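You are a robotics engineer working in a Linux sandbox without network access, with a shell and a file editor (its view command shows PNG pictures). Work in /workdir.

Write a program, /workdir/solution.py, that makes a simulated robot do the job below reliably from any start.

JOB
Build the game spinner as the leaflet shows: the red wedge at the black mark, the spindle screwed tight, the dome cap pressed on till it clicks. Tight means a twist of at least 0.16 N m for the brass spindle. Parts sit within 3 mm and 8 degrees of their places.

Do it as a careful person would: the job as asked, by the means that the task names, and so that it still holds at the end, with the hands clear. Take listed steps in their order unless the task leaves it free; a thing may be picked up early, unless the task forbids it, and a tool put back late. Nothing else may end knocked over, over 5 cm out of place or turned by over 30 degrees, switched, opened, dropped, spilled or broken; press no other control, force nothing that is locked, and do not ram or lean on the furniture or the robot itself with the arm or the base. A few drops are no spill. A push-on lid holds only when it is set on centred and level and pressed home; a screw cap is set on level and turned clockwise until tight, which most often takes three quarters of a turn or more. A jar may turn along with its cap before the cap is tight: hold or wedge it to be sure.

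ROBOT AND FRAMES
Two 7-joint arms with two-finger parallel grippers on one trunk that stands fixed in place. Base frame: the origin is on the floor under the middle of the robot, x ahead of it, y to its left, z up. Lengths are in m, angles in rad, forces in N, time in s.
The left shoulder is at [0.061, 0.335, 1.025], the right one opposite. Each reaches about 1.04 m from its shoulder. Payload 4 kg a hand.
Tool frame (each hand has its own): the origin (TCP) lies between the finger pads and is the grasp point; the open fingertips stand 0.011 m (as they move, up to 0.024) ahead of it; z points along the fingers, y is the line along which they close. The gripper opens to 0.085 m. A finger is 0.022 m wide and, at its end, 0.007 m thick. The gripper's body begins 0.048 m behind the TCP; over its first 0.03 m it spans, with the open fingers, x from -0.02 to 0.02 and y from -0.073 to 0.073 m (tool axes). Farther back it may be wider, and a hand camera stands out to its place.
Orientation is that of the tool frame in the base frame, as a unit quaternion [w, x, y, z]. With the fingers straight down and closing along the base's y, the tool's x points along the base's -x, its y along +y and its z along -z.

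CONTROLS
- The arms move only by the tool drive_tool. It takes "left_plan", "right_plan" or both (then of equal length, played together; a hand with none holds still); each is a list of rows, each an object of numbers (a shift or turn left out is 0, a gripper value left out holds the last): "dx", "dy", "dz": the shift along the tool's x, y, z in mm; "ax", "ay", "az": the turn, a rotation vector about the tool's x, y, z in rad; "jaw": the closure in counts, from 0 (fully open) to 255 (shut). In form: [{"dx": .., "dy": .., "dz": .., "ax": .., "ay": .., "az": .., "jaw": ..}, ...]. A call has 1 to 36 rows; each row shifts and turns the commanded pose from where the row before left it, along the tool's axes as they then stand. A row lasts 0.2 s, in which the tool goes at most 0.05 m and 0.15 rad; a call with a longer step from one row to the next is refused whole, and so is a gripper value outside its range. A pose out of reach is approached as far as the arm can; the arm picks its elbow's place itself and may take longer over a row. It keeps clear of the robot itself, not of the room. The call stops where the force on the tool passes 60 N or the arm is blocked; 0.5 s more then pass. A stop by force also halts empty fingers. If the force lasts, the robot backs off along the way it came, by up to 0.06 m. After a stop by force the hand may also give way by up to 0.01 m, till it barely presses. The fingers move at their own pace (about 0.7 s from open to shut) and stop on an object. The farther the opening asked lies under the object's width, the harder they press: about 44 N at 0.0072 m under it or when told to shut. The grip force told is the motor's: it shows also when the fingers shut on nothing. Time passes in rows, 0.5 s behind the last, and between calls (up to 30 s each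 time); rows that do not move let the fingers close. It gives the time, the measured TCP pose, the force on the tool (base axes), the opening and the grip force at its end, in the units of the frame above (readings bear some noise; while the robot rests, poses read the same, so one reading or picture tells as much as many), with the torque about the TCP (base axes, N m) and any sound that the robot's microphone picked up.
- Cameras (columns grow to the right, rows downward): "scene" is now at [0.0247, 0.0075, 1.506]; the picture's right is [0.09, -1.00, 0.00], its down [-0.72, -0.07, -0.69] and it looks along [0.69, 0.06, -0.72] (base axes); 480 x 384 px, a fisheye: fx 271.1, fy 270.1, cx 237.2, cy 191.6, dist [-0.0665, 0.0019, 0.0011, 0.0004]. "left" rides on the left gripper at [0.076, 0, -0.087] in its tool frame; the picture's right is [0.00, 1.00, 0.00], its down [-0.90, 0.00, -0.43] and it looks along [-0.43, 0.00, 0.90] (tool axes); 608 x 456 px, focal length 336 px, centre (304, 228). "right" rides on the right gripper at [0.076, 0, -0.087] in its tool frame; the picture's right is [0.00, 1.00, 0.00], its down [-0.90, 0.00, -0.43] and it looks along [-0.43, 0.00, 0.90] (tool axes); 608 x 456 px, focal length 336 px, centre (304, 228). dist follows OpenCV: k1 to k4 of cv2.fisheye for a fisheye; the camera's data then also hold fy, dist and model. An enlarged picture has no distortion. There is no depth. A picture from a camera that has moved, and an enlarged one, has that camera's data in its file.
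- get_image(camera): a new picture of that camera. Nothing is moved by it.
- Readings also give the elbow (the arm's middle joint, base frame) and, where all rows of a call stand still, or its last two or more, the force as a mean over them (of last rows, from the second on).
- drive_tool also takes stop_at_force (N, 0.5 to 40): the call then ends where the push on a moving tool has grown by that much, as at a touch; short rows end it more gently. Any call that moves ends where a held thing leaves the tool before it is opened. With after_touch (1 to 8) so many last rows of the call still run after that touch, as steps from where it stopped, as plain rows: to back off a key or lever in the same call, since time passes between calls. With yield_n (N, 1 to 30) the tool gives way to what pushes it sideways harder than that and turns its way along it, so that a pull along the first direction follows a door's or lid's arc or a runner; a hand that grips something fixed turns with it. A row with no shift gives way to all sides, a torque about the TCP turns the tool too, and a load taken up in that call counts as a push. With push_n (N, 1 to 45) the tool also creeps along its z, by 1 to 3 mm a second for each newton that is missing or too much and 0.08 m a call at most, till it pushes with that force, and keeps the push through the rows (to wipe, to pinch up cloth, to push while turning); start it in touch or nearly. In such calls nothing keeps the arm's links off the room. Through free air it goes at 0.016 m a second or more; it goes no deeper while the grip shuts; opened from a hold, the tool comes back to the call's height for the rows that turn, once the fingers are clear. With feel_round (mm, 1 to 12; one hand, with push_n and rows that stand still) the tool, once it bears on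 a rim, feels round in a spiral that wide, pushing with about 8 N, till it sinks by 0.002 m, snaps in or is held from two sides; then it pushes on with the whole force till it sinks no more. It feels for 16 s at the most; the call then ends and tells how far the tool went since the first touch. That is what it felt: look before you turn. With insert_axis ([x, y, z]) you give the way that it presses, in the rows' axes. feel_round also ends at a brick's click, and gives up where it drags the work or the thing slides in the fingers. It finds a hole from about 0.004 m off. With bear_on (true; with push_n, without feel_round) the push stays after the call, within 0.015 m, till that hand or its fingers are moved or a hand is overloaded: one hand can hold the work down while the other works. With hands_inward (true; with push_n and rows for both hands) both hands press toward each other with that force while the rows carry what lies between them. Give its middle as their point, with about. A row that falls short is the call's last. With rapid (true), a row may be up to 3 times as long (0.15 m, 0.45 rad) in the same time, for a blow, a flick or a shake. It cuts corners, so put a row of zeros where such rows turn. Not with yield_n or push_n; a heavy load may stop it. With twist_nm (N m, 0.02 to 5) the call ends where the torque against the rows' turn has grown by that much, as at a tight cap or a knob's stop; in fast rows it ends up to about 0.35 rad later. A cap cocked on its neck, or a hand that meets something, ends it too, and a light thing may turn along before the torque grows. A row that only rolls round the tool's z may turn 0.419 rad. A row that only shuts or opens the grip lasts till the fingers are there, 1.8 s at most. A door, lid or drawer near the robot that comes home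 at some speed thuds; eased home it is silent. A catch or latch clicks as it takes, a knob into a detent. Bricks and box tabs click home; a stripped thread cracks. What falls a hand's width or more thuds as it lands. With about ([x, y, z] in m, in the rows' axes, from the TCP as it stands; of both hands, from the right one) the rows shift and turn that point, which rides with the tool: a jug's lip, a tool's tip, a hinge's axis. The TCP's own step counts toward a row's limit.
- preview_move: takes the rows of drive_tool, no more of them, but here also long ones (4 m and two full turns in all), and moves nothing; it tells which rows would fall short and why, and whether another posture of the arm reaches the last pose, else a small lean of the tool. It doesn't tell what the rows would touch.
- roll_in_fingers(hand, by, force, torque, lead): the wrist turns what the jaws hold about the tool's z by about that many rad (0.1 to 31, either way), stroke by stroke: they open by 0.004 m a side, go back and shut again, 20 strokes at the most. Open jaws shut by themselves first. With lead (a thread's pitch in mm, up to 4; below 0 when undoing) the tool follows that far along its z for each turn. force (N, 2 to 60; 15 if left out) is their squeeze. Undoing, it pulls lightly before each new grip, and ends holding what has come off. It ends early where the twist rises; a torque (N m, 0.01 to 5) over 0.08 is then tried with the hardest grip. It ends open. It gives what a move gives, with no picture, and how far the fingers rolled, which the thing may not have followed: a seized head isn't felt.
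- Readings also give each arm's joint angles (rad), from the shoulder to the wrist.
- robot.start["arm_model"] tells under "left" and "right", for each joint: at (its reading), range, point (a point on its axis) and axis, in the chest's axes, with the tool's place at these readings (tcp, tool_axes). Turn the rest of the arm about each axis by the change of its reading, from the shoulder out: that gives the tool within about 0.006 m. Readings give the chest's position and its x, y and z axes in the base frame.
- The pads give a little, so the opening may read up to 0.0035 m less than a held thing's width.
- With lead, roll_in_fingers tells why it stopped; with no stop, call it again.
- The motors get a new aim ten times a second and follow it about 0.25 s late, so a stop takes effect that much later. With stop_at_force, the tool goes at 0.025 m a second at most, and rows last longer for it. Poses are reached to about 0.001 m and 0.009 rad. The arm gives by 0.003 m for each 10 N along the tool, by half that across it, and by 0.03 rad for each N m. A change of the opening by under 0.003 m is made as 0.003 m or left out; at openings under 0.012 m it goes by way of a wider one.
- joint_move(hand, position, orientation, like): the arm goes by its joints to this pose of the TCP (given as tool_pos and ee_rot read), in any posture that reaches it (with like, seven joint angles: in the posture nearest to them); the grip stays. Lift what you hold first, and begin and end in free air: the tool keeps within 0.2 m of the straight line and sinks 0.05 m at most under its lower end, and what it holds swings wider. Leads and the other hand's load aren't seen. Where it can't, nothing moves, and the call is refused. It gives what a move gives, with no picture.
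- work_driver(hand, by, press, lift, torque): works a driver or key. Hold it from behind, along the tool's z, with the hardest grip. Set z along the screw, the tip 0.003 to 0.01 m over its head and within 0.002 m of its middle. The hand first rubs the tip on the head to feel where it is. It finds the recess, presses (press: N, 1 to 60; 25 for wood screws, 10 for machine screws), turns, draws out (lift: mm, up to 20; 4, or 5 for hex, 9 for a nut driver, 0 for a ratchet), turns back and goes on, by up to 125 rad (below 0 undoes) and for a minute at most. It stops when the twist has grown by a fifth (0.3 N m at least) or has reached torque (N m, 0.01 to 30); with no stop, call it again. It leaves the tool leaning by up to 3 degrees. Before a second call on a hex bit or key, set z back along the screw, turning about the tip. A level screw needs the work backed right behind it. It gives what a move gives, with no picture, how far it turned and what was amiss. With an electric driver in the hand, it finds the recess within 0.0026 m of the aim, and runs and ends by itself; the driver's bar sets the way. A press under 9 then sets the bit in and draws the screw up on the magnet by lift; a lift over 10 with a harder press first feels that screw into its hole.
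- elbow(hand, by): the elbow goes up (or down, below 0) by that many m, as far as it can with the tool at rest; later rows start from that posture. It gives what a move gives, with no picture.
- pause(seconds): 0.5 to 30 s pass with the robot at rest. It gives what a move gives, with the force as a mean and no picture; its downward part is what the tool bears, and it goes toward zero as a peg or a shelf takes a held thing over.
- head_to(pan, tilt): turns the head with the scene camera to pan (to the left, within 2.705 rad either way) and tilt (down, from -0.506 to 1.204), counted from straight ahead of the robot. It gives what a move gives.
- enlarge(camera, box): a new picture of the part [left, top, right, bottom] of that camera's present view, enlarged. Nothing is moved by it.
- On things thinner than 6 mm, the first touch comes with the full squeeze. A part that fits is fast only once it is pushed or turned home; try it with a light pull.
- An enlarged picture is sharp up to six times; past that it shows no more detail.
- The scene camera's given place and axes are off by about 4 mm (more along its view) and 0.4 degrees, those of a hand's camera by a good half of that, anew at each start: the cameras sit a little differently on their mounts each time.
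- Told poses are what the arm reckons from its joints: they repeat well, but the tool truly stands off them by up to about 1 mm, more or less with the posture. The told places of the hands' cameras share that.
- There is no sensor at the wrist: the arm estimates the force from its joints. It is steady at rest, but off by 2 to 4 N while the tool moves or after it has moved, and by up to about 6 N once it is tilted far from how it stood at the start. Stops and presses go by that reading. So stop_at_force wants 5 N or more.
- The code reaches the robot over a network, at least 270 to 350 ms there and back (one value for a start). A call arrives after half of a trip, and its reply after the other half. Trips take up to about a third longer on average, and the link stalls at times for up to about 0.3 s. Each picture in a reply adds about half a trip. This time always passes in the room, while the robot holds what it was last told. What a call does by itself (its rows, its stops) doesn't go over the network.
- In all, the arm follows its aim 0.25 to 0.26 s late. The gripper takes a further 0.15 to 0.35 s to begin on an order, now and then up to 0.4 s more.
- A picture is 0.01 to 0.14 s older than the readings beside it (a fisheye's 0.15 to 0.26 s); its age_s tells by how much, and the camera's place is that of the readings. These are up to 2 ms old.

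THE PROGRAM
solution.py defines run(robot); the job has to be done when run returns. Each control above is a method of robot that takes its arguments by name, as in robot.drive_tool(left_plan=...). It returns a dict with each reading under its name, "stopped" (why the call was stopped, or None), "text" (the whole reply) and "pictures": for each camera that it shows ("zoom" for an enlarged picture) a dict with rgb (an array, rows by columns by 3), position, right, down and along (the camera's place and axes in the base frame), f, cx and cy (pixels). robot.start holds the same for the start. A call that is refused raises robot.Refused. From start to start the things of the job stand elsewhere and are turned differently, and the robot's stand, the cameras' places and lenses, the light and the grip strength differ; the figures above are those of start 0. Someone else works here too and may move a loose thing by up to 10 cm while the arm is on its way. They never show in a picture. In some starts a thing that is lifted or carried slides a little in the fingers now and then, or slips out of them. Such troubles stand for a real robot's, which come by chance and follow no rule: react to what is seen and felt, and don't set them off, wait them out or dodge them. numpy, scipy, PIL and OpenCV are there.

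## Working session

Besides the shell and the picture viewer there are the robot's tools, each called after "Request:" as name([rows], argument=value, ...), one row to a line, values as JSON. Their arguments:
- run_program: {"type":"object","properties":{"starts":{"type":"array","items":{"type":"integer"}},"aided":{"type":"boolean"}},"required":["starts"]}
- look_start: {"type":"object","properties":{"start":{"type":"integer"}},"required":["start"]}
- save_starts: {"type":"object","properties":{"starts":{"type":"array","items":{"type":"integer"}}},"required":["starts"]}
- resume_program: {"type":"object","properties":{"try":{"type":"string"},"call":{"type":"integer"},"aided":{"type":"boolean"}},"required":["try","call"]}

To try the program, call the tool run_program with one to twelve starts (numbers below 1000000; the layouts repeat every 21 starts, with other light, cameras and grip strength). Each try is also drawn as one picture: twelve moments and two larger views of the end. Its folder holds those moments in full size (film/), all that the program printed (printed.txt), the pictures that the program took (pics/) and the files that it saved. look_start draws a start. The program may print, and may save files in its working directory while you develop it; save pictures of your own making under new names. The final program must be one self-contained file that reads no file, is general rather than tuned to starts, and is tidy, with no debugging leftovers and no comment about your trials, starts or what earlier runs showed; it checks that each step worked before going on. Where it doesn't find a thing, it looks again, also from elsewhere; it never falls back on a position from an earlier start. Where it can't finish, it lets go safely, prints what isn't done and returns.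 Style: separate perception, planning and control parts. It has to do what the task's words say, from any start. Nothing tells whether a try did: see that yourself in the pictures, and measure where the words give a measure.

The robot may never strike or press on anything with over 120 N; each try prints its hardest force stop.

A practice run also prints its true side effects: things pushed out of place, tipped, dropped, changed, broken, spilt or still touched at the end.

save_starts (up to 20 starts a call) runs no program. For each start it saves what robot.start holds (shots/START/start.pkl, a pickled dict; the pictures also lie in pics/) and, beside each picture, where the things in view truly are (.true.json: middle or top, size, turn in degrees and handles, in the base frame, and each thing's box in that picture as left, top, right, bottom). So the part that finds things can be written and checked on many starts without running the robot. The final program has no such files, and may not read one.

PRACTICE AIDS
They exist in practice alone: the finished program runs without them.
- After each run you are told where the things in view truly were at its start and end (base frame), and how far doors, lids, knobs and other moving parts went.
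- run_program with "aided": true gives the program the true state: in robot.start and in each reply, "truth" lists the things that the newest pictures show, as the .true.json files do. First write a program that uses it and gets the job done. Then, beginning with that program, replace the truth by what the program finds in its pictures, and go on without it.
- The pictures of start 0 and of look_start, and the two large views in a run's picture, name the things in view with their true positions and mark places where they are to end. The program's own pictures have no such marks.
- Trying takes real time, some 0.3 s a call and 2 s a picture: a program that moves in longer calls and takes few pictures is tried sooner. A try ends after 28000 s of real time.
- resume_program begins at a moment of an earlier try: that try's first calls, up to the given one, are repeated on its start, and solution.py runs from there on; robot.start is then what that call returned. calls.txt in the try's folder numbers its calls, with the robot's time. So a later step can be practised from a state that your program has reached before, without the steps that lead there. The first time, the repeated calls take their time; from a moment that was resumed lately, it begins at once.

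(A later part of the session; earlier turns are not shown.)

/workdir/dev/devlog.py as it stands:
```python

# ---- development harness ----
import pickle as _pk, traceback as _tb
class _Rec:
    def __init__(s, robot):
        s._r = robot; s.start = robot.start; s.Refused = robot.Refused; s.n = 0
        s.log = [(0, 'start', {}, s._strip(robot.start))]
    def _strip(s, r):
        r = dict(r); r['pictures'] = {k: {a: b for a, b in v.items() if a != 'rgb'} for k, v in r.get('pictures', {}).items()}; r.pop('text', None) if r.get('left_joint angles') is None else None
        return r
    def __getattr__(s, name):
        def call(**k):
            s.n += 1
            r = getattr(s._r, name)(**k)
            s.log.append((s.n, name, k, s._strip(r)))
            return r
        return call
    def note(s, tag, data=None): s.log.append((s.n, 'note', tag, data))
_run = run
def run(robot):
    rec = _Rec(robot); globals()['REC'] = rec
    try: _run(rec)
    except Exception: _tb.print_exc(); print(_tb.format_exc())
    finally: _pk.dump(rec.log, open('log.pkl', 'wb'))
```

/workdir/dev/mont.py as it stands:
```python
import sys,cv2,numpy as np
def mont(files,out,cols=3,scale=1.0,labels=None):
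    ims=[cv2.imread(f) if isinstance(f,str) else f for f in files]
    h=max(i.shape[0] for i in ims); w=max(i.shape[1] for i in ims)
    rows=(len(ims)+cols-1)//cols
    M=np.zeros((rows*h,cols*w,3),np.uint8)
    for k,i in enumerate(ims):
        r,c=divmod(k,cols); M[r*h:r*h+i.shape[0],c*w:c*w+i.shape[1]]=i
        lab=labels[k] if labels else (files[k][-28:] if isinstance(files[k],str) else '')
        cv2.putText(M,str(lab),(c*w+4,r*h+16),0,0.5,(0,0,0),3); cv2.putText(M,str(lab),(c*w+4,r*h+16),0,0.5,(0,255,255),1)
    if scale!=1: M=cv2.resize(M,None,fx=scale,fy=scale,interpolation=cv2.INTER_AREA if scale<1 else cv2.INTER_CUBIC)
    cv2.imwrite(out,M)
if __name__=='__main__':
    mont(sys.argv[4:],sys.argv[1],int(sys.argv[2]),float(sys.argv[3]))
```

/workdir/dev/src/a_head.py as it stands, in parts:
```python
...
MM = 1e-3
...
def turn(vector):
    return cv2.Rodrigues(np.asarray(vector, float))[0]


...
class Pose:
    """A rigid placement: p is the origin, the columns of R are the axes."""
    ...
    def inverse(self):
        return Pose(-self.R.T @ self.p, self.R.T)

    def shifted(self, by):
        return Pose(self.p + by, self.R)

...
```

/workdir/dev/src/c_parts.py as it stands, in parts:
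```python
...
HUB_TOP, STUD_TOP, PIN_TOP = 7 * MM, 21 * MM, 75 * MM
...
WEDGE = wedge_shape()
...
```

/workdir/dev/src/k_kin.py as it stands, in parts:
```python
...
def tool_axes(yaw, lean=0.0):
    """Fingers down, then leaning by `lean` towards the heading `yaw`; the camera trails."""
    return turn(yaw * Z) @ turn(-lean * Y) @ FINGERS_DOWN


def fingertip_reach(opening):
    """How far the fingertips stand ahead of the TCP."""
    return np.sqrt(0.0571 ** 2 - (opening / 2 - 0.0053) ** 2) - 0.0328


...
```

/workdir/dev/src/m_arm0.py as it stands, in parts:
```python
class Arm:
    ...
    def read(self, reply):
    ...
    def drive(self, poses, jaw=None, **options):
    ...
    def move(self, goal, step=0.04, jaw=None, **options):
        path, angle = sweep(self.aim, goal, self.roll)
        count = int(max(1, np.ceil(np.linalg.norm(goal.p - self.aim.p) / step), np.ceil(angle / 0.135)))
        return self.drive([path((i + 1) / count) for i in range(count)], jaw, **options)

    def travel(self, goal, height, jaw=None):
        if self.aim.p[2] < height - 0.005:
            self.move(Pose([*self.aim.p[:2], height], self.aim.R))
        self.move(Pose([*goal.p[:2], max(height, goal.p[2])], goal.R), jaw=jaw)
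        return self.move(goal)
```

Request:
resume_program(try="009_start0", call=18, aided=true)

```text
start 0: the program ran to its end; ended at 208 s after 7 calls; force stops 0; side effects: none; picture: runs/010_start0/film.png
truly, at the start (base frame, m): spinner base middle [0.695, 0.37, 0.783], turned -90.0 degrees; red game wedge middle [0.687, 0.542, 0.774], turned -90.0 degrees; teal game wedge middle [0.792, 0.198, 0.774], turned -90.0 degrees; yellow game wedge middle [0.687, 0.102, 0.774], turned -90.0 degrees; purple game wedge middle [0.792, 0.638, 0.774], turned -90.0 degrees; green game wedge middle [0.792, 0.102, 0.774], turned -90.0 degrees; pink game wedge middle [0.687, 0.198, 0.774], turned -90.0 degrees; blue game wedge middle [0.792, 0.542, 0.774], turned -90.0 degrees; orange game wedge middle [0.687, 0.638, 0.774], turned -90.0 degrees; nylon bush middle [0.534, 0.342, 0.762], turned -178.0 degrees; spinner arrow middle [0.58, 0.592, 0.767], turned -90.0 degrees; top collar middle [0.485, 0.187, 0.754], turned 148.0 degrees; brass spindle middle [0.58, 0.22, 0.795], turned -90.0 degrees; dome cap middle [0.388, 0.279, 0.76], turned 130.0 degrees; spinner board middle [0.69, 0.37, 0.755], turned -90.0 degrees
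truly, at the end (base frame, m): spinner base middle [0.695, 0.37, 0.783], turned -90.0 degrees; red game wedge middle [0.687, 0.542, 0.774], turned -90.0 degrees; teal game wedge middle [0.792, 0.198, 0.774], turned -90.0 degrees; yellow game wedge middle [0.687, 0.102, 0.774], turned -90.0 degrees; purple game wedge middle [0.792, 0.638, 0.774], turned -90.0 degrees; green game wedge middle [0.792, 0.102, 0.774], turned -90.0 degrees; pink game wedge middle [0.687, 0.198, 0.774], turned -90.0 degrees; blue game wedge middle [0.792, 0.542, 0.774], turned -90.0 degrees; orange game wedge middle [0.687, 0.638, 0.774], turned -90.0 degrees; nylon bush middle [0.534, 0.342, 0.762], turned -178.0 degrees; spinner arrow middle [0.58, 0.592, 0.767], turned -90.0 degrees; top collar middle [0.485, 0.187, 0.754], turned 148.0 degrees; brass spindle middle [0.705, 0.37, 0.825], turned -117.0 degrees; dome cap middle [0.388, 0.279, 0.76], turned 130.0 degrees; spinner board middle [0.69, 0.37, 0.755], turned -90.0 degrees; spinner leaflet middle [0.972, 0.398, 0.883], turned -87.0 degrees
{'stopped': None, 'time': 181.8, 'left_tool_pos': [0.7048, 0.3699, 0.8218], 'left_ft_force': [0.4, -0.7, 0.2], 'left_mean force': [0.47, -0.82, 0.26], 'left_wrist_torque': [-0.05, 0.06, -0.08], 'left_opening': 0.0403, 'left_grasp_force': 0.0, 'fingers rolled': 12.566, 'strokes': 5}
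[{'name': 'spinner base', 'centre': [0.695, 0.37, 0.783], 'size': [0.22, 0.24, 0.044], 'yaw': -90.0, 'tilt': 0, 'foot_top_z': [0.761, 0.805]}, {'name': 'brass spindle', 'centre': [0.705, 0.37, 0.825], 'size': [0.027, 0.027, 0.068], 'yaw': -61.0, 'tilt': 0, 'foot_top_z': [0.791, 0.859]}]
{'stopped': 'the twist at the wrist rose to the torque asked for', 'time': 206.1, 'left_tool_pos': [0.7054, 0.3701, 0.8223], 'left_ft_force': [0.2, 0.0, -0.6], 'left_mean force': [0.21, 0.04, -0.72], 'left_wrist_torque': [0.03, -0.06, 0.0], 'left_opening': 0.04, 'left_grasp_force': 0.1, 'fingers rolled': 0.733, 'strokes': 2}
[{'name': 'spinner base', 'centre': [0.695, 0.37, 0.783], 'size': [0.22, 0.24, 0.044], 'yaw': -90.0, 'tilt': 0, 'foot_top_z': [0.761, 0.805]}, {'name': 'brass spindle', 'centre': [0.705, 0.37, 0.825], 'size': [0.027, 0.027, 0.068], 'yaw': -117.0, 'tilt': 0, 'foot_top_z': [0.791, 0.859]}]
```

```bash
cd /workdir/dev; cat ../runs/010_start0/calls.txt | tail -9; cat > exp_mech3.py <<'EOF'
def jaw_for(w): return int(np.clip(round((85.3 - w / MM) / 0.335), 0, 255))
def run(robot):
    np.set_printoptions(precision=4, suppress=True)
    r0 = robot.pause(seconds=0.5); robot.start = r0
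    L = Arm(robot, 'left')
    def brief(r): return {a: b for a, b in r.items() if not a.startswith(('right', 'chest', 'head')) and a not in ('text', 'truth', 'pictures', 'left_elbow', 'left_joint angles', 'left_ee_rot', 'left_ft_force', 'left_mean force')}
    def zoom(tag):
        robot.note(tag); return robot.enlarge(camera='left', box=[204, 230, 404, 380])
    def state(): return [(t['name'][:9], t['centre'], t['yaw']) for t in zoom('rolled')['truth'] if t['name'] in ('brass spindle', 'spinner base')]
    for tq in (0.22, 0.3, 0.4, 0.6, 0.9):
        r = L.read(robot.roll_in_fingers(hand='left', by=3, lead=1.25, torque=tq)); L.aim = L.pose
        print(tq, brief(r), state())
    L.move(L.aim.shifted([0, 0, 0.08])); zoom('up')
EOF
./build.sh src/a_head.py src/b_shapes.py src/c_parts.py src/k_kin.py src/m_arm0.py exp_mech3.py devlog.py
```

```text
17 70.4 s enlarge
18 120.0 s roll_in_fingers
19 121.4 s pause
20 181.8 s roll_in_fingers
21 182.1 s enlarge
22 206.1 s roll_in_fingers
23 206.4 s enlarge
24 207.7 s drive_tool
25 208.1 s enlarge
```

Request:
resume_program(try="010_start0", call=22, aided=true)

```text
start 0: the program ran to its end; ended at 310 s after 13 calls; force stops 0; side effects: none; picture: runs/011_start0/film.png
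truly, at the start (base frame, m): spinner base middle [0.695, 0.37, 0.783], turned -90.0 degrees; red game wedge middle [0.687, 0.542, 0.774], turned -90.0 degrees; teal game wedge middle [0.792, 0.198, 0.774], turned -90.0 degrees; yellow game wedge middle [0.687, 0.102, 0.774], turned -90.0 degrees; purple game wedge middle [0.792, 0.638, 0.774], turned -90.0 degrees; green game wedge middle [0.792, 0.102, 0.774], turned -90.0 degrees; pink game wedge middle [0.687, 0.198, 0.774], turned -90.0 degrees; blue game wedge middle [0.792, 0.542, 0.774], turned -90.0 degrees; orange game wedge middle [0.687, 0.638, 0.774], turned -90.0 degrees; nylon bush middle [0.534, 0.342, 0.762], turned -178.0 degrees; spinner arrow middle [0.58, 0.592, 0.767], turned -90.0 degrees; top collar middle [0.485, 0.187, 0.754], turned 148.0 degrees; brass spindle middle [0.58, 0.22, 0.795], turned -90.0 degrees; dome cap middle [0.388, 0.279, 0.76], turned 130.0 degrees; spinner board middle [0.69, 0.37, 0.755], turned -90.0 degrees
truly, at the end (base frame, m): spinner base middle [0.695, 0.37, 0.783], turned -90.0 degrees; red game wedge middle [0.687, 0.542, 0.774], turned -90.0 degrees; teal game wedge middle [0.792, 0.198, 0.774], turned -90.0 degrees; yellow game wedge middle [0.687, 0.102, 0.774], turned -90.0 degrees; purple game wedge middle [0.792, 0.638, 0.774], turned -90.0 degrees; green game wedge middle [0.792, 0.102, 0.774], turned -90.0 degrees; pink game wedge middle [0.687, 0.198, 0.774], turned -90.0 degrees; blue game wedge middle [0.792, 0.542, 0.774], turned -90.0 degrees; orange game wedge middle [0.687, 0.638, 0.774], turned -90.0 degrees; spinner arrow middle [0.58, 0.592, 0.767], turned -90.0 degrees; brass spindle middle [0.705, 0.37, 0.825], turned -119.0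 degrees; dome cap middle [0.388, 0.279, 0.76], turned 130.0 degrees; spinner board middle [0.69, 0.37, 0.755], turned -90.0 degrees; spinner leaflet middle [0.972, 0.398, 0.883], turned -87.0 degrees
0.22 {'stopped': 'the twist at the wrist rose to the torque asked for', 'time': 219.6, 'left_tool_pos': [0.7057, 0.3702, 0.8229], 'left_wrist_torque': [-0.11, 0.12, -0.06], 'left_opening': 0.0409, 'left_grasp_force': 0.0, 'fingers rolled': 0.017, 'strokes': 2} [('spinner b', [0.695, 0.37, 0.783], -90.0), ('brass spi', [0.705, 0.37, 0.825], -119.0)]
0.3 {'stopped': 'the twist at the wrist rose to the torque asked for', 'time': 231.7, 'left_tool_pos': [0.7059, 0.3702, 0.8231], 'left_wrist_torque': [0.0, -0.01, 0.01], 'left_opening': 0.0409, 'left_grasp_force': 0.1, 'fingers rolled': 0.017, 'strokes': 2} [('spinner b', [0.695, 0.37, 0.783], -90.0), ('brass spi', [0.705, 0.37, 0.825], -119.0)]
0.4 {'stopped': 'the twist at the wrist rose to the torque asked for', 'time': 245.9, 'left_tool_pos': [0.7057, 0.3697, 0.8231], 'left_wrist_torque': [-0.2, -0.07, -0.01], 'left_opening': 0.0403, 'left_grasp_force': 0.0, 'fingers rolled': 0.401, 'strokes': 2} [('spinner b', [0.695, 0.37, 0.783], -90.0), ('brass spi', [0.705, 0.37, 0.825], -119.0)]
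0.6 {'stopped': None, 'time': 267.9, 'left_tool_pos': [0.7052, 0.3699, 0.8229], 'left_wrist_torque': [-0.05, 0.03, -0.06], 'left_opening': 0.0392, 'left_grasp_force': 0.0, 'fingers rolled': 3.002, 'strokes': 3} [('spinner b', [0.695, 0.37, 0.783], -90.0), ('brass spi', [0.705, 0.37, 0.825], -119.0)]
0.9 {'stopped': None, 'time': 307.5, 'left_tool_pos': [0.7045, 0.3684, 0.8231], 'left_wrist_torque': [-0.14, -0.16, -0.17], 'left_opening': 0.0409, 'left_grasp_force': 0.0, 'fingers rolled': 3.002, 'strokes': 6} [('spinner b', [0.695, 0.37, 0.783], -90.0), ('brass spi', [0.705, 0.37, 0.825], -119.0)]
```

```bash
cd /workdir/dev; cat > exp_mech4.py <<'EOF'
def jaw_for(w): return int(np.clip(round((85.3 - w / MM) / 0.335), 0, 255))
def run(robot):
    np.set_printoptions(precision=4, suppress=True)
    r0 = robot.pause(seconds=0.5); robot.start = r0
    L = Arm(robot, 'left')
    hub = np.array([0.705, 0.37, 0.784])
    def say(tag):
        r = L.reply
        extra = {a: b for a, b in r.items() if not a.startswith(('right', 'chest', 'head', 'left', 'stopped in')) and a not in ('text', 'truth', 'pictures', 'time', 'stopped')}
        print(tag, L.pose.p, L.force, L.opening, r['left_grasp_force'], (r['stopped'] or '')[:18], extra or '')
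    def zoom(tag, name=None, box=[154, 150, 454, 375]):
        robot.note(tag); r = robot.enlarge(camera='left', box=box)
        if name: print('   ', tag, [(t['centre'], t['yaw'], t['tilt']) for t in r['truth'] if t['name'] == name])
    def grip(w): L.drive([L.aim], jaw=jaw_for(w))
    def wedge(name, centre, degrees, grip_yaw, off):
        mid = WEDGE.middle
        start = Pose(np.array(centre) - [mid[0], 0, 0]); start.p[2] = 0.7605
        g = Pose(start([0.064, 0, 0.0095 + fingertip_reach(0.013)]), tool_axes(grip_yaw))
        L.travel(g.shifted([0, 0, 0.03]), 0.92, jaw=jaw_for(0.034)); zoom('pre', name)
        L.move(g, step=0.02); grip(0); say('grip')
        L.move(g.shifted([0, 0, 0.03])); zoom('held', name)
        t = Pose(hub + off, turn(np.radians(degrees) * Z)) @ start.inverse() @ g
        L.travel(t.shifted([0, 0, 0.012]), 0.90); L.move(t.shifted([0, 0, 0.009])); say('hover'); zoom('hover', name)
        L.move(t.shifted([0, 0, -0.004]), step=0.002, stop_at_force=5); say('down'); print('    want', t.p); zoom('down', name)
        grip(0.03); L.move(L.aim.shifted([0, 0, 0.04])); zoom('left', name)
    wedge('red game wedge', [0.687, 0.542, 0.774], 180, -1.57, [0, 0, 0])
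    wedge('pink game wedge', [0.687, 0.198, 0.774], -45, -0.3, [0.0015, 0.0, 0])
    wedge('orange game wedge', [0.687, 0.638, 0.774], -135, -0.3, [0.002, -0.002, 0])
    def ring(name, centre, bottom, width, seat, off=[0, 0, 0], yaw=-0.5, spin=0, cap=False):
        g = Pose([centre[0], centre[1], bottom + 0.002 + fingertip_reach(width)], tool_axes(yaw))
        L.travel(g.shifted([0, 0, 0.03]), 0.92, jaw=jaw_for(width + 0.018)); zoom('pre', name)
        L.move(g, step=0.02); grip(0); say('grip')
        L.move(g.shifted([0, 0, 0.03])); zoom('held', name)
        t = Pose(hub + off + [0, 0, seat + g.p[2] - bottom], tool_axes(yaw + spin))
        top = PIN_TOP - seat
        L.travel(t.shifted([0, 0, top + 0.008]), 0.92); L.move(t.shifted([0, 0, top + 0.005])); say('hover'); zoom('hover', name)
        L.move(t.shifted([0, 0, -0.004]), step=0.002, stop_at_force=5); say('down'); print('    want', t.p); zoom('down', name)
        if cap:
            for f in (10, 20, 30, 40):
                L.drive([L.aim] * 6, push_n=f); L.aim = L.pose; say('push%d' % f); zoom('push', name)
        grip(width + 0.016); L.move(L.aim.shifted([0, 0, 0.06])); zoom('left', name)
    ring('spinner arrow', [0.58, 0.592], 0.761, 0.026, 0.031, yaw=-1.57)
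    ring('top collar', [0.485, 0.187], 0.75, 0.021, 0.044, off=[0.001, 0.001, 0])
    ring('dome cap', [0.388, 0.279], 0.75, 0.022, 0.063, cap=True)
EOF
./build.sh src/a_head.py src/b_shapes.py src/c_parts.py src/k_kin.py src/m_arm0.py exp_mech4.py devlog.py
```

```text
(no output)
```

Request:
resume_program(try="010_start0", call=24, aided=true)

```text
start 0: the program ran to its end; ended at 373 s after 116 calls; force stops 0; side effects: none; picture: runs/012_start0/film.png
truly, at the start (base frame, m): spinner base middle [0.695, 0.37, 0.783], turned -90.0 degrees; red game wedge middle [0.687, 0.542, 0.774], turned -90.0 degrees; teal game wedge middle [0.792, 0.198, 0.774], turned -90.0 degrees; yellow game wedge middle [0.687, 0.102, 0.774], turned -90.0 degrees; purple game wedge middle [0.792, 0.638, 0.774], turned -90.0 degrees; green game wedge middle [0.792, 0.102, 0.774], turned -90.0 degrees; pink game wedge middle [0.687, 0.198, 0.774], turned -90.0 degrees; blue game wedge middle [0.792, 0.542, 0.774], turned -90.0 degrees; orange game wedge middle [0.687, 0.638, 0.774], turned -90.0 degrees; nylon bush middle [0.534, 0.342, 0.762], turned -178.0 degrees; spinner arrow middle [0.58, 0.592, 0.767], turned -90.0 degrees; top collar middle [0.485, 0.187, 0.754], turned 148.0 degrees; brass spindle middle [0.58, 0.22, 0.795], turned -90.0 degrees; dome cap middle [0.388, 0.279, 0.76], turned 130.0 degrees; spinner board middle [0.69, 0.37, 0.755], turned -90.0 degrees
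truly, at the end (base frame, m): spinner base middle [0.696, 0.37, 0.783], turned -90.0 degrees; red game wedge middle [0.647, 0.37, 0.796], turned 90.0 degrees; teal game wedge middle [0.792, 0.198, 0.774], turned -90.0 degrees; yellow game wedge middle [0.687, 0.102, 0.774], turned -90.0 degrees; purple game wedge middle [0.792, 0.638, 0.774], turned -90.0 degrees; green game wedge middle [0.792, 0.102, 0.774], turned -90.0 degrees; pink game wedge middle [0.747, 0.33, 0.8], turned -137.0 degrees; blue game wedge middle [0.792, 0.542, 0.774], turned -90.0 degrees; orange game wedge middle [0.666, 0.327, 0.8], turned 135.0 degrees; spinner arrow middle [0.705, 0.37, 0.822], turned -90.0 degrees; top collar middle [0.706, 0.37, 0.833], turned 143.0 degrees; brass spindle middle [0.706, 0.37, 0.825], turned -117.0 degrees; dome cap middle [0.706, 0.37, 0.86], turned 123.0 degrees; spinner board middle [0.69, 0.37, 0.755], turned -90.0 degrees; spinner leaflet middle [0.972, 0.398, 0.883], turned -87.0 degrees
hover [0.7514 0.3252 0.8269] [ 0.4 -0.4 -0.3] 0.014 43.9  
    hover [([0.748, 0.329, 0.808], -139.0, 0)]
down [0.7522 0.3252 0.8211] [0.  0.1 0.7] 0.014 44.0 stopped in row 6 ( 
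    want [0.7518 0.3247 0.8178]
    down [([0.748, 0.329, 0.802], -139.0, 0)]
    left [([0.746, 0.33, 0.8], -137.0, 5)]
    pre [([0.687, 0.638, 0.774], -90.0, 0)]
grip [0.6923 0.6386 0.7943] [-0.4  0.6  0.5] 0.014 43.9  
    held [([0.688, 0.638, 0.805], -90.0, 0)]
hover [0.6616 0.3228 0.8263] [ 0.7 -0.2  0.5] 0.014 44.0  
    hover [([0.665, 0.326, 0.807], 135.0, 0)]
down [0.6626 0.3232 0.8212] [ 0.1 -0.5  1.9] 0.014 43.9 stopped in row 6 ( 
    want [0.6617 0.3227 0.8178]
    down [([0.666, 0.327, 0.801], 135.0, 0)]
    left [([0.666, 0.327, 0.8], 135.0, 5)]
    pre [([0.58, 0.592, 0.767], -90.0, 0)]
grip [0.58   0.5922 0.7866] [0.6 1.  1.2] 0.0248 43.8  
    held [([0.58, 0.591, 0.798], -90.0, 0)]
hover [0.7049 0.3699 0.8899] [0.7 0.4 0.8] 0.0248 43.5  
    hover [([0.705, 0.37, 0.871], -90.0, 0)]
down [0.7049 0.3704 0.8408] [0.3 0.8 0.1] 0.0248 44.0 stopped in row 27  
    want [0.705  0.37   0.8408]
    down [([0.705, 0.37, 0.822], -90.0, 0)]
    left [([0.705, 0.37, 0.822], -90.0, 0)]
    pre [([0.485, 0.187, 0.754], 148.0, 0)]
grip [0.4849 0.187  0.7754] [ 1.   0.9 -0.7] 0.0203 43.6  
    held [([0.485, 0.187, 0.785], 148.0, 0)]
hover [0.7057 0.371  0.8904] [0.1 1.  0. ] 0.0203 44.2  
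    hover [([0.706, 0.371, 0.869], 148.0, 0)]
down [0.7061 0.3703 0.8838] [-0.4 -0.7  0.8] 0.0203 44.3 stopped in row 7 ( 
    want [0.706  0.371  0.8541]
    down [([0.706, 0.37, 0.863], 148.0, 0)]
    left [([0.705, 0.369, 0.833], 143.0, 0)]
    pre [([0.388, 0.279, 0.76], 130.0, 0)]
grip [0.3878 0.2801 0.7758] [0.5 0.3 0.6] 0.022 43.7  
    held [([0.388, 0.279, 0.791], 129.0, 0)]
hover [0.7047 0.3697 0.8901] [0.3 0.2 1.2] 0.022 43.6  
    hover [([0.705, 0.37, 0.875], 129.0, 0)]
down [0.7047 0.3699 0.8763] [0.1 0.5 2.1] 0.022 43.6 stopped in row 11  
    want [0.705 0.37  0.873]
    down [([0.705, 0.37, 0.861], 129.0, 0)]
push10 [0.7053 0.3698 0.8763] [-0.5  0.5 10.3] 0.022 43.9  
    push [([0.706, 0.37, 0.861], 129.0, 0)]
push20 [0.705  0.3698 0.8751] [-6.4 -0.3 20.5] 0.022 43.6  {'heard': 'snap'}
    push [([0.705, 0.37, 0.86], 129.0, 0)]
push30 [0.7055 0.3697 0.8726] [-8.3 -0.4 28.5] 0.022 43.3  
    push [([0.706, 0.37, 0.86], 128.0, 0)]
push40 [0.7083 0.3684 0.854 ] [-4.1 -1.6 29. ] 0.0212 44.1  
    push [([0.706, 0.37, 0.86], 123.0, 0)]
    left [([0.706, 0.37, 0.86], 123.0, 0)]
```

```bash
cd /workdir/dev; head -22 ../runs/012_start0/printed.txt; ls ../runs/012_start0/pics | grep png | tr '\n' ' '; python3 - <<'EOF'
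import glob
from mont import mont
f=sorted(glob.glob('../runs/012_start0/pics/*zoom.png'))
mont(f[:15],'m.png',5,0.55); mont(f[15:],'m2.png',5,0.55)
EOF
```

```text
    pre [([0.687, 0.542, 0.774], -90.0, 0)]
grip [0.6934 0.5421 0.7946] [0.8 0.1 0.5] 0.014 43.9  
    held [([0.687, 0.542, 0.804], -90.0, 0)]
hover [0.6404 0.3706 0.8269] [0.4 1.2 0.8] 0.014 43.0  
    hover [([0.647, 0.37, 0.807], 90.0, 0)]
down [0.6408 0.3703 0.8166] [0.3 1.  0.4] 0.014 43.8 stopped in row 7 ( 
    want [0.641  0.37   0.8178]
    down [([0.647, 0.37, 0.797], 90.0, 0)]
    left [([0.647, 0.37, 0.796], 90.0, 0)]
    pre [([0.687, 0.198, 0.774], -90.0, 0)]
grip [0.6928 0.1978 0.7944] [-0.2  0.   0.3] 0.014 44.0  
    held [([0.687, 0.198, 0.806], -94.0, 0)]
hover [0.7514 0.3252 0.8269] [ 0.4 -0.4 -0.3] 0.014 43.9  
    hover [([0.748, 0.329, 0.808], -139.0, 0)]
down [0.7522 0.3252 0.8211] [0.  0.1 0.7] 0.014 44.0 stopped in row 6 ( 
    want [0.7518 0.3247 0.8178]
    down [([0.748, 0.329, 0.802], -139.0, 0)]
    left [([0.746, 0.33, 0.8], -137.0, 5)]
    pre [([0.687, 0.638, 0.774], -90.0, 0)]
grip [0.6923 0.6386 0.7943] [-0.4  0.6  0.5] 0.014 43.9  
    held [([0.688, 0.638, 0.805], -90.0, 0)]
hover [0.6616 0.3228 0.8263] [ 0.7 -0.2  0.5] 0.014 44.0  
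039_zoom.png 044_zoom.png 049_zoom.png 052_zoom.png 055_zoom.png 060_zoom.png 064_zoom.png 069_zoom.png 072_zoom.png 075_zoom.png 079_zoom.png 083_zoom.png 089_zoom.png 091_zoom.png 094_zoom.png 099_zoom.png 103_zoom.png 108_zoom.png 111_zoom.png 114_zoom.png 118_zoom.png 123_zoom.png 128_zoom.png 130_zoom.png 134_zoom.png 137_zoom.png 141_zoom.png 146_zoom.png 149_zoom.png 151_zoom.png 153_zoom.png 155_zoom.png 157_zoom.png 160_zoom.png 
```

View /workdir/dev/m.png

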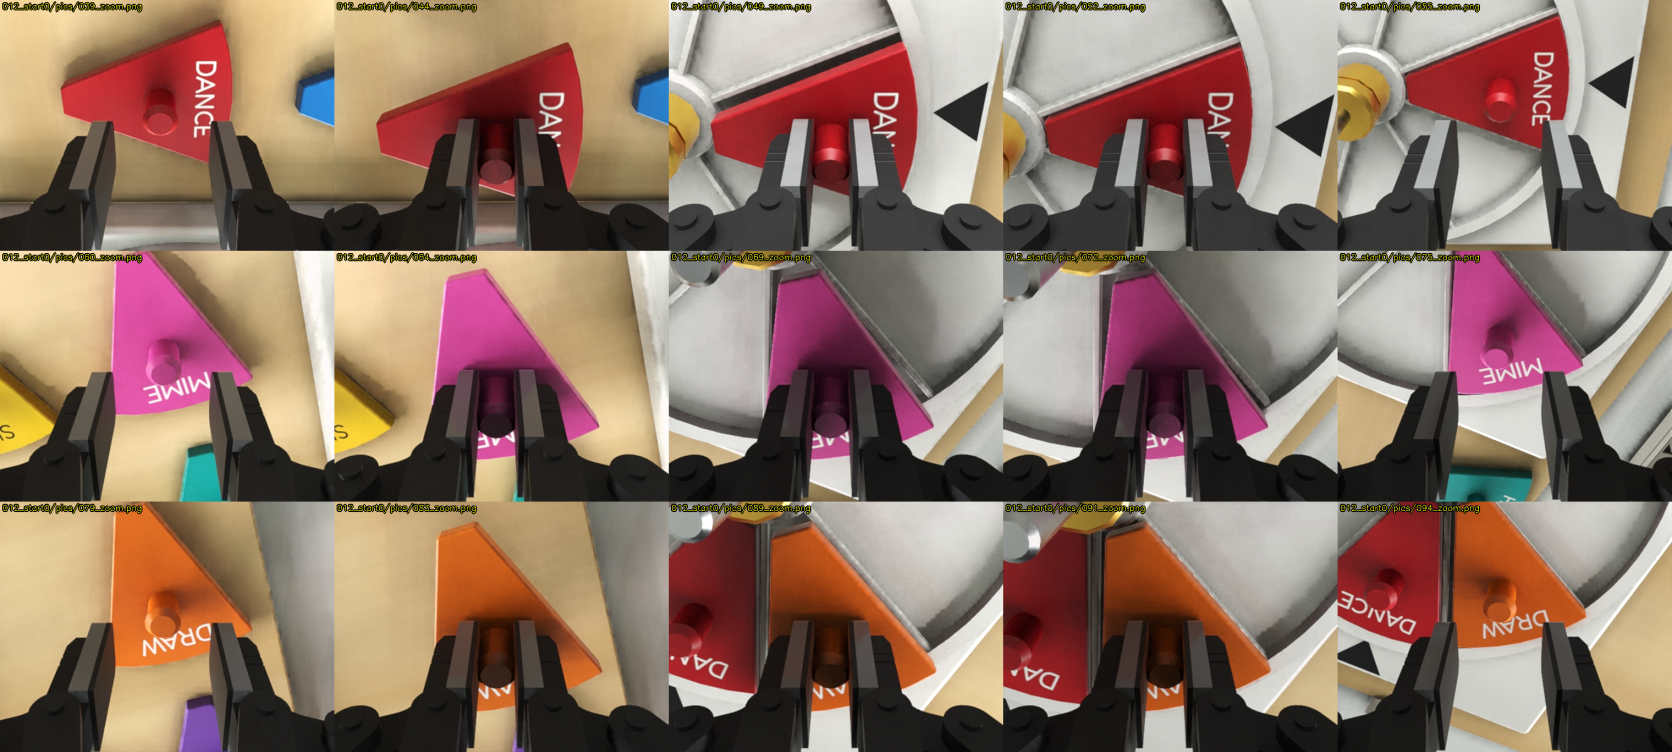

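View /workdir/dev/m2.png

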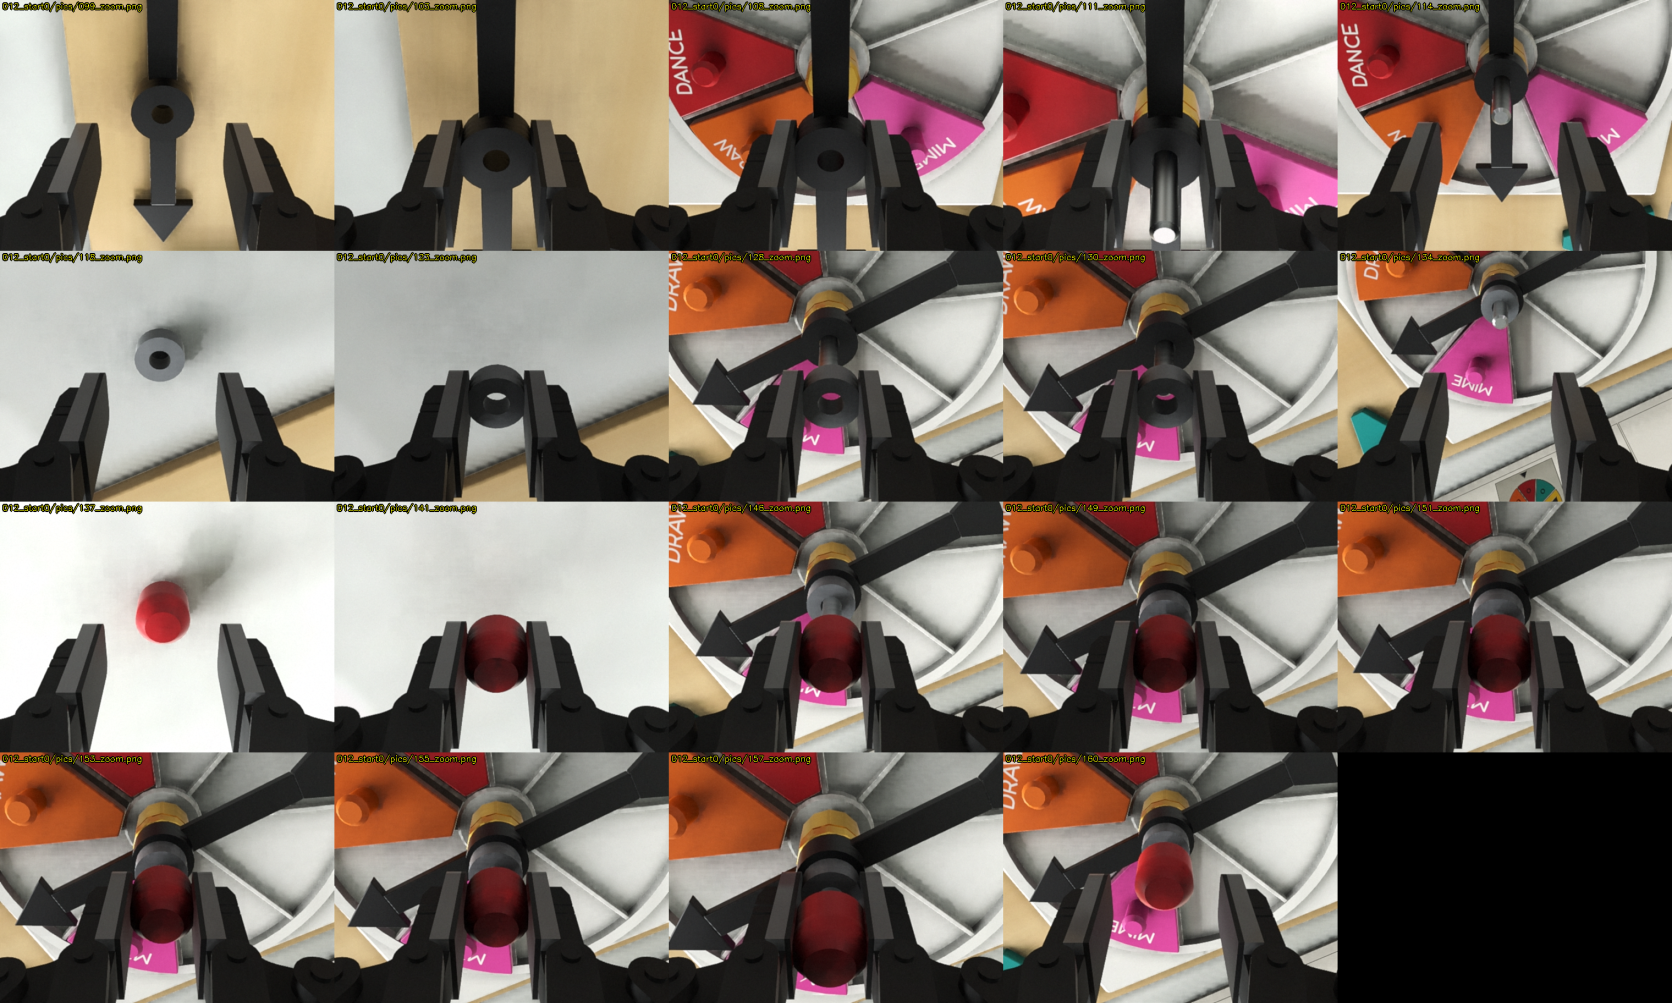

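```bash
cd /workdir/dev; python3 - <<'EOF'
s=open('exp_mech4.py').read()
s=s.replace("""zoom('down', name)
        grip(0.03)""","""zoom('down', name)
        L.drive([L.aim] * 4, push_n=9, feel_round=3, insert_axis=list(map(float, L.aim.R.T @ -Z))); L.aim = L.pose; say('feel'); zoom('feel', name)
        grip(0.03)""")
s=s.replace("""        if cap:
            for f in (10, 20, 30, 40):
                L.drive([L.aim] * 6, push_n=f); L.aim = L.pose; say('push%d' % f); zoom('push', name)
""","""        L.drive([L.aim] * 4, push_n=9, feel_round=4, insert_axis=list(map(float, L.aim.R.T @ -Z))); L.aim = L.pose; say('feel'); zoom('feel', name)
        if cap:
            grip(width + 0.016); L.move(L.aim.shifted([0, 0, 0.03])); grip(0)
            t = Pose(hub + [0, 0, 0.088 + fingertip_reach(0)], tool_axes(yaw))
            L.move(t.shifted([0, 0, 0.004])); L.move(t.shifted([0, 0, -0.004]), step=0.002, stop_at_force=6); say('touch')
            for f in (15, 25, 35, 45):
                L.drive([L.aim] * 6, push_n=f); L.aim = L.pose; say('push%d' % f); zoom('push', name)
            L.move(L.aim.shifted([0, 0, 0.03]))
""")
s=s.replace("-1.57, [0, 0, 0])","-1.57, [0, 0.001, 0])").replace("0.031, yaw=-1.57)","0.031, off=[0.002,0,0], yaw=-1.57)").replace("off=[0.001, 0.001, 0]","off=[-0.002, 0.002, 0]").replace("0.063, cap=True","0.066, off=[0.0015,0,0], cap=True")
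s=s.replace("zoom('pre', name)","pass").replace("; zoom('held', name)","").replace("; zoom('hover', name)","").replace("; say('hover')","").replace("; say('grip')","")
open('exp_mech5.py','w').write(s)
EOF
./build.sh src/a_head.py src/b_shapes.py src/c_parts.py src/k_kin.py src/m_arm0.py exp_mech5.py devlog.py
```

```text
(no output)
```

Request:
resume_program(try="010_start0", call=24, aided=true)

```text
start 0: the program ran to its end; ended at 442 s after 117 calls; force stops 0; side effects: none; picture: runs/013_start0/film.png
truly, at the start (base frame, m): spinner base middle [0.695, 0.37, 0.783], turned -90.0 degrees; red game wedge middle [0.687, 0.542, 0.774], turned -90.0 degrees; teal game wedge middle [0.792, 0.198, 0.774], turned -90.0 degrees; yellow game wedge middle [0.687, 0.102, 0.774], turned -90.0 degrees; purple game wedge middle [0.792, 0.638, 0.774], turned -90.0 degrees; green game wedge middle [0.792, 0.102, 0.774], turned -90.0 degrees; pink game wedge middle [0.687, 0.198, 0.774], turned -90.0 degrees; blue game wedge middle [0.792, 0.542, 0.774], turned -90.0 degrees; orange game wedge middle [0.687, 0.638, 0.774], turned -90.0 degrees; nylon bush middle [0.534, 0.342, 0.762], turned -178.0 degrees; spinner arrow middle [0.58, 0.592, 0.767], turned -90.0 degrees; top collar middle [0.485, 0.187, 0.754], turned 148.0 degrees; brass spindle middle [0.58, 0.22, 0.795], turned -90.0 degrees; dome cap middle [0.388, 0.279, 0.76], turned 130.0 degrees; spinner board middle [0.69, 0.37, 0.755], turned -90.0 degrees
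truly, at the end (base frame, m): spinner base middle [0.693, 0.37, 0.783], turned -90.0 degrees; red game wedge middle [0.644, 0.371, 0.796], turned 90.0 degrees; teal game wedge middle [0.792, 0.198, 0.774], turned -90.0 degrees; yellow game wedge middle [0.687, 0.102, 0.774], turned -90.0 degrees; purple game wedge middle [0.792, 0.638, 0.774], turned -90.0 degrees; green game wedge middle [0.792, 0.102, 0.774], turned -90.0 degrees; pink game wedge middle [0.747, 0.332, 0.8], turned -133.0 degrees; blue game wedge middle [0.792, 0.542, 0.774], turned -90.0 degrees; orange game wedge middle [0.666, 0.325, 0.8], turned 141.0 degrees; nylon bush middle [0.533, 0.342, 0.762], turned -178.0 degrees; spinner arrow middle [0.702, 0.37, 0.822], turned -90.0 degrees; top collar middle [0.703, 0.369, 0.833], turned 148.0 degrees; brass spindle middle [0.703, 0.37, 0.825], turned -117.0 degrees; dome cap middle [0.703, 0.37, 0.86], turned 129.0 degrees; spinner board middle [0.69, 0.37, 0.755], turned -90.0 degrees; spinner leaflet middle [0.972, 0.398, 0.883], turned -87.0 degrees
004, -0.001]}
    feel [([0.644, 0.371, 0.796], 90.0, 0)]
    left [([0.644, 0.371, 0.796], 90.0, 0)]
down [0.7522 0.325  0.8212] [0.4 0.1 1. ] 0.014 43.9 stopped in row 6 ( 
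    want [0.7518 0.3247 0.8178]
    down [([0.748, 0.33, 0.802], -136.0, 0)]
feel [0.751  0.3269 0.8195] [-4.3 -0.5  7.2] 0.014 44.2  {'the left tool went since the first touch': [-0.0014, 0.0017, -0.0014]}
    feel [([0.746, 0.332, 0.801], -132.0, 2)]
    left [([0.746, 0.332, 0.8], -133.0, 5)]
down [0.662  0.3217 0.8217] [ 0.3 -0.2  0.4] 0.014 43.5 stopped in row 6 ( 
    want [0.6617 0.3227 0.8178]
    down [([0.667, 0.326, 0.803], 137.0, 3)]
feel [0.6607 0.3211 0.82  ] [ 0.3 -0.7 -0.5] 0.014 43.5 stopped in row 4 ( {'the left tool went since the first touch': [-0.0013, -0.0012, -0.0015]}
    feel [([0.665, 0.326, 0.801], 141.0, 1)]
    left [([0.665, 0.325, 0.8], 141.0, 5)]
down [0.7064 0.3704 0.8846] [0.7 0.4 0.6] 0.0248 43.8 stopped in row 6 ( 
    want [0.707  0.37   0.8408]
    down [([0.707, 0.371, 0.866], -90.0, 0)]
feel [0.7013 0.3697 0.8408] [0.3 1.1 0.4] 0.0248 43.7 stopped in row 4 ( {'the left tool went since the first touch': [-0.0053, -0.0007, -0.0441]}
    feel [([0.701, 0.37, 0.822], -90.0, 0)]
    left [([0.702, 0.37, 0.822], -90.0, 0)]
down [0.7032 0.3723 0.8855] [0.9 1.2 0. ] 0.0203 43.3 stopped in row 6 ( 
    want [0.703  0.372  0.8541]
    down [([0.702, 0.373, 0.864], 148.0, 0)]
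feel [0.703  0.3686 0.8545] [0.  1.9 1.5] 0.0203 43.6 stopped in row 4 ( {'the left tool went since the first touch': [-0.0004, -0.0036, -0.031]}
    feel [([0.702, 0.369, 0.833], 148.0, 0)]
    left [([0.702, 0.369, 0.833], 148.0, 0)]
down [0.7062 0.3703 0.8849] [ 0.2  1.9 -0.3] 0.022 43.4 stopped in row 6 ( 
    want [0.7065 0.37   0.876 ]
    down [([0.706, 0.37, 0.87], 130.0, 0)]
feel [0.702  0.3707 0.8761] [0.3 0.6 1.4] 0.022 43.2 stopped in row 4 ( {'the left tool went since the first touch': [-0.0046, -0.0001, -0.0088]}
    feel [([0.702, 0.37, 0.861], 129.0, 1)]
touch [0.7056 0.3699 0.8949] [-1.   1.   5.5] 0.0 35.3  
push15 [0.7065 0.3694 0.8941] [-1.4  1.  14.9] 0.0 33.6  
    push [([0.703, 0.37, 0.86], 129.0, 5)]
push25 [0.7066 0.3694 0.8937] [-5.3 -0.1 24.7] 0.0 33.8  {'heard': 'snap'}
    push [([0.703, 0.37, 0.86], 129.0, 4)]
push35 [0.7066 0.3695 0.8936] [-7.5 -0.3 34.7] 0.0 33.9  
    push [([0.703, 0.37, 0.86], 129.0, 4)]
push45 [0.7068 0.3696 0.8934] [-11.1   0.2  45.6] 0.0 33.7  
    push [([0.703, 0.37, 0.86], 129.0, 4)]
    left [([0.703, 0.37, 0.86], 129.0, 0)]
```

```bash
cd /workdir; head -c 3300 runs/013_start0/printed.txt
```

```text
down [0.6407 0.3707 0.8162] [ 1.  -1.1  0.3] 0.014 43.7 stopped in row 7 ( 
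    want [0.641  0.371  0.8178]
    down [([0.647, 0.37, 0.797], 90.0, 0)]
feel [0.6377 0.3712 0.815 ] [-1.1 -2.1  9.8] 0.014 43.6  {'the left tool went since the first touch': [-0.003, 0.0004, -0.001]}
    feel [([0.644, 0.371, 0.796], 90.0, 0)]
    left [([0.644, 0.371, 0.796], 90.0, 0)]
down [0.7522 0.325  0.8212] [0.4 0.1 1. ] 0.014 43.9 stopped in row 6 ( 
    want [0.7518 0.3247 0.8178]
    down [([0.748, 0.33, 0.802], -136.0, 0)]
feel [0.751  0.3269 0.8195] [-4.3 -0.5  7.2] 0.014 44.2  {'the left tool went since the first touch': [-0.0014, 0.0017, -0.0014]}
    feel [([0.746, 0.332, 0.801], -132.0, 2)]
    left [([0.746, 0.332, 0.8], -133.0, 5)]
down [0.662  0.3217 0.8217] [ 0.3 -0.2  0.4] 0.014 43.5 stopped in row 6 ( 
    want [0.6617 0.3227 0.8178]
    down [([0.667, 0.326, 0.803], 137.0, 3)]
feel [0.6607 0.3211 0.82  ] [ 0.3 -0.7 -0.5] 0.014 43.5 stopped in row 4 ( {'the left tool went since the first touch': [-0.0013, -0.0012, -0.0015]}
    feel [([0.665, 0.326, 0.801], 141.0, 1)]
    left [([0.665, 0.325, 0.8], 141.0, 5)]
down [0.7064 0.3704 0.8846] [0.7 0.4 0.6] 0.0248 43.8 stopped in row 6 ( 
    want [0.707  0.37   0.8408]
    down [([0.707, 0.371, 0.866], -90.0, 0)]
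feel [0.7013 0.3697 0.8408] [0.3 1.1 0.4] 0.0248 43.7 stopped in row 4 ( {'the left tool went since the first touch': [-0.0053, -0.0007, -0.0441]}
    feel [([0.701, 0.37, 0.822], -90.0, 0)]
    left [([0.702, 0.37, 0.822], -90.0, 0)]
down [0.7032 0.3723 0.8855] [0.9 1.2 0. ] 0.0203 43.3 stopped in row 6 ( 
    want [0.703  0.372  0.8541]
    down [([0.702, 0.373, 0.864], 148.0, 0)]
feel [0.703  0.3686 0.8545] [0.  1.9 1.5] 0.0203 43.6 stopped in row 4 ( {'the left tool went since the first touch': [-0.0004, -0.0036, -0.031]}
    feel [([0.702, 0.369, 0.833], 148.0, 0)]
    left [([0.702, 0.369, 0.833], 148.0, 0)]
down [0.7062 0.3703 0.8849] [ 0.2  1.9 -0.3] 0.022 43.4 stopped in row 6 ( 
    want [0.7065 0.37   0.876 ]
    down [([0.706, 0.37, 0.87], 130.0, 0)]
feel [0.702  0.3707 0.8761] [0.3 0.6 1.4] 0.022 43.2 stopped in row 4 ( {'the left tool went since the first touch': [-0.0046, -0.0001, -0.0088]}
    feel [([0.702, 0.37, 0.861], 129.0, 1)]
touch [0.7056 0.3699 0.8949] [-1.   1.   5.5] 0.0 35.3  
push15 [0.7065 0.3694 0.8941] [-1.4  1.  14.9] 0.0 33.6  
    push [([0.703, 0.37, 0.86], 129.0, 5)]
push25 [0.7066 0.3694 0.8937] [-5.3 -0.1 24.7] 0.0 33.8  {'heard': 'snap'}
    push [([0.703, 0.37, 0.86], 129.0, 4)]
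push35 [0.7066 0.3695 0.8936] [-7.5 -0.3 34.7] 0.0 33.9  
    push [([0.703, 0.37, 0.86], 129.0, 4)]
push45 [0.7068 0.3696 0.8934] [-11.1   0.2  45.6] 0.0 33.7  
    push [([0.703, 0.37, 0.86], 129.0, 4)]
    left [([0.703, 0.37, 0.86], 129.0, 0)]
```

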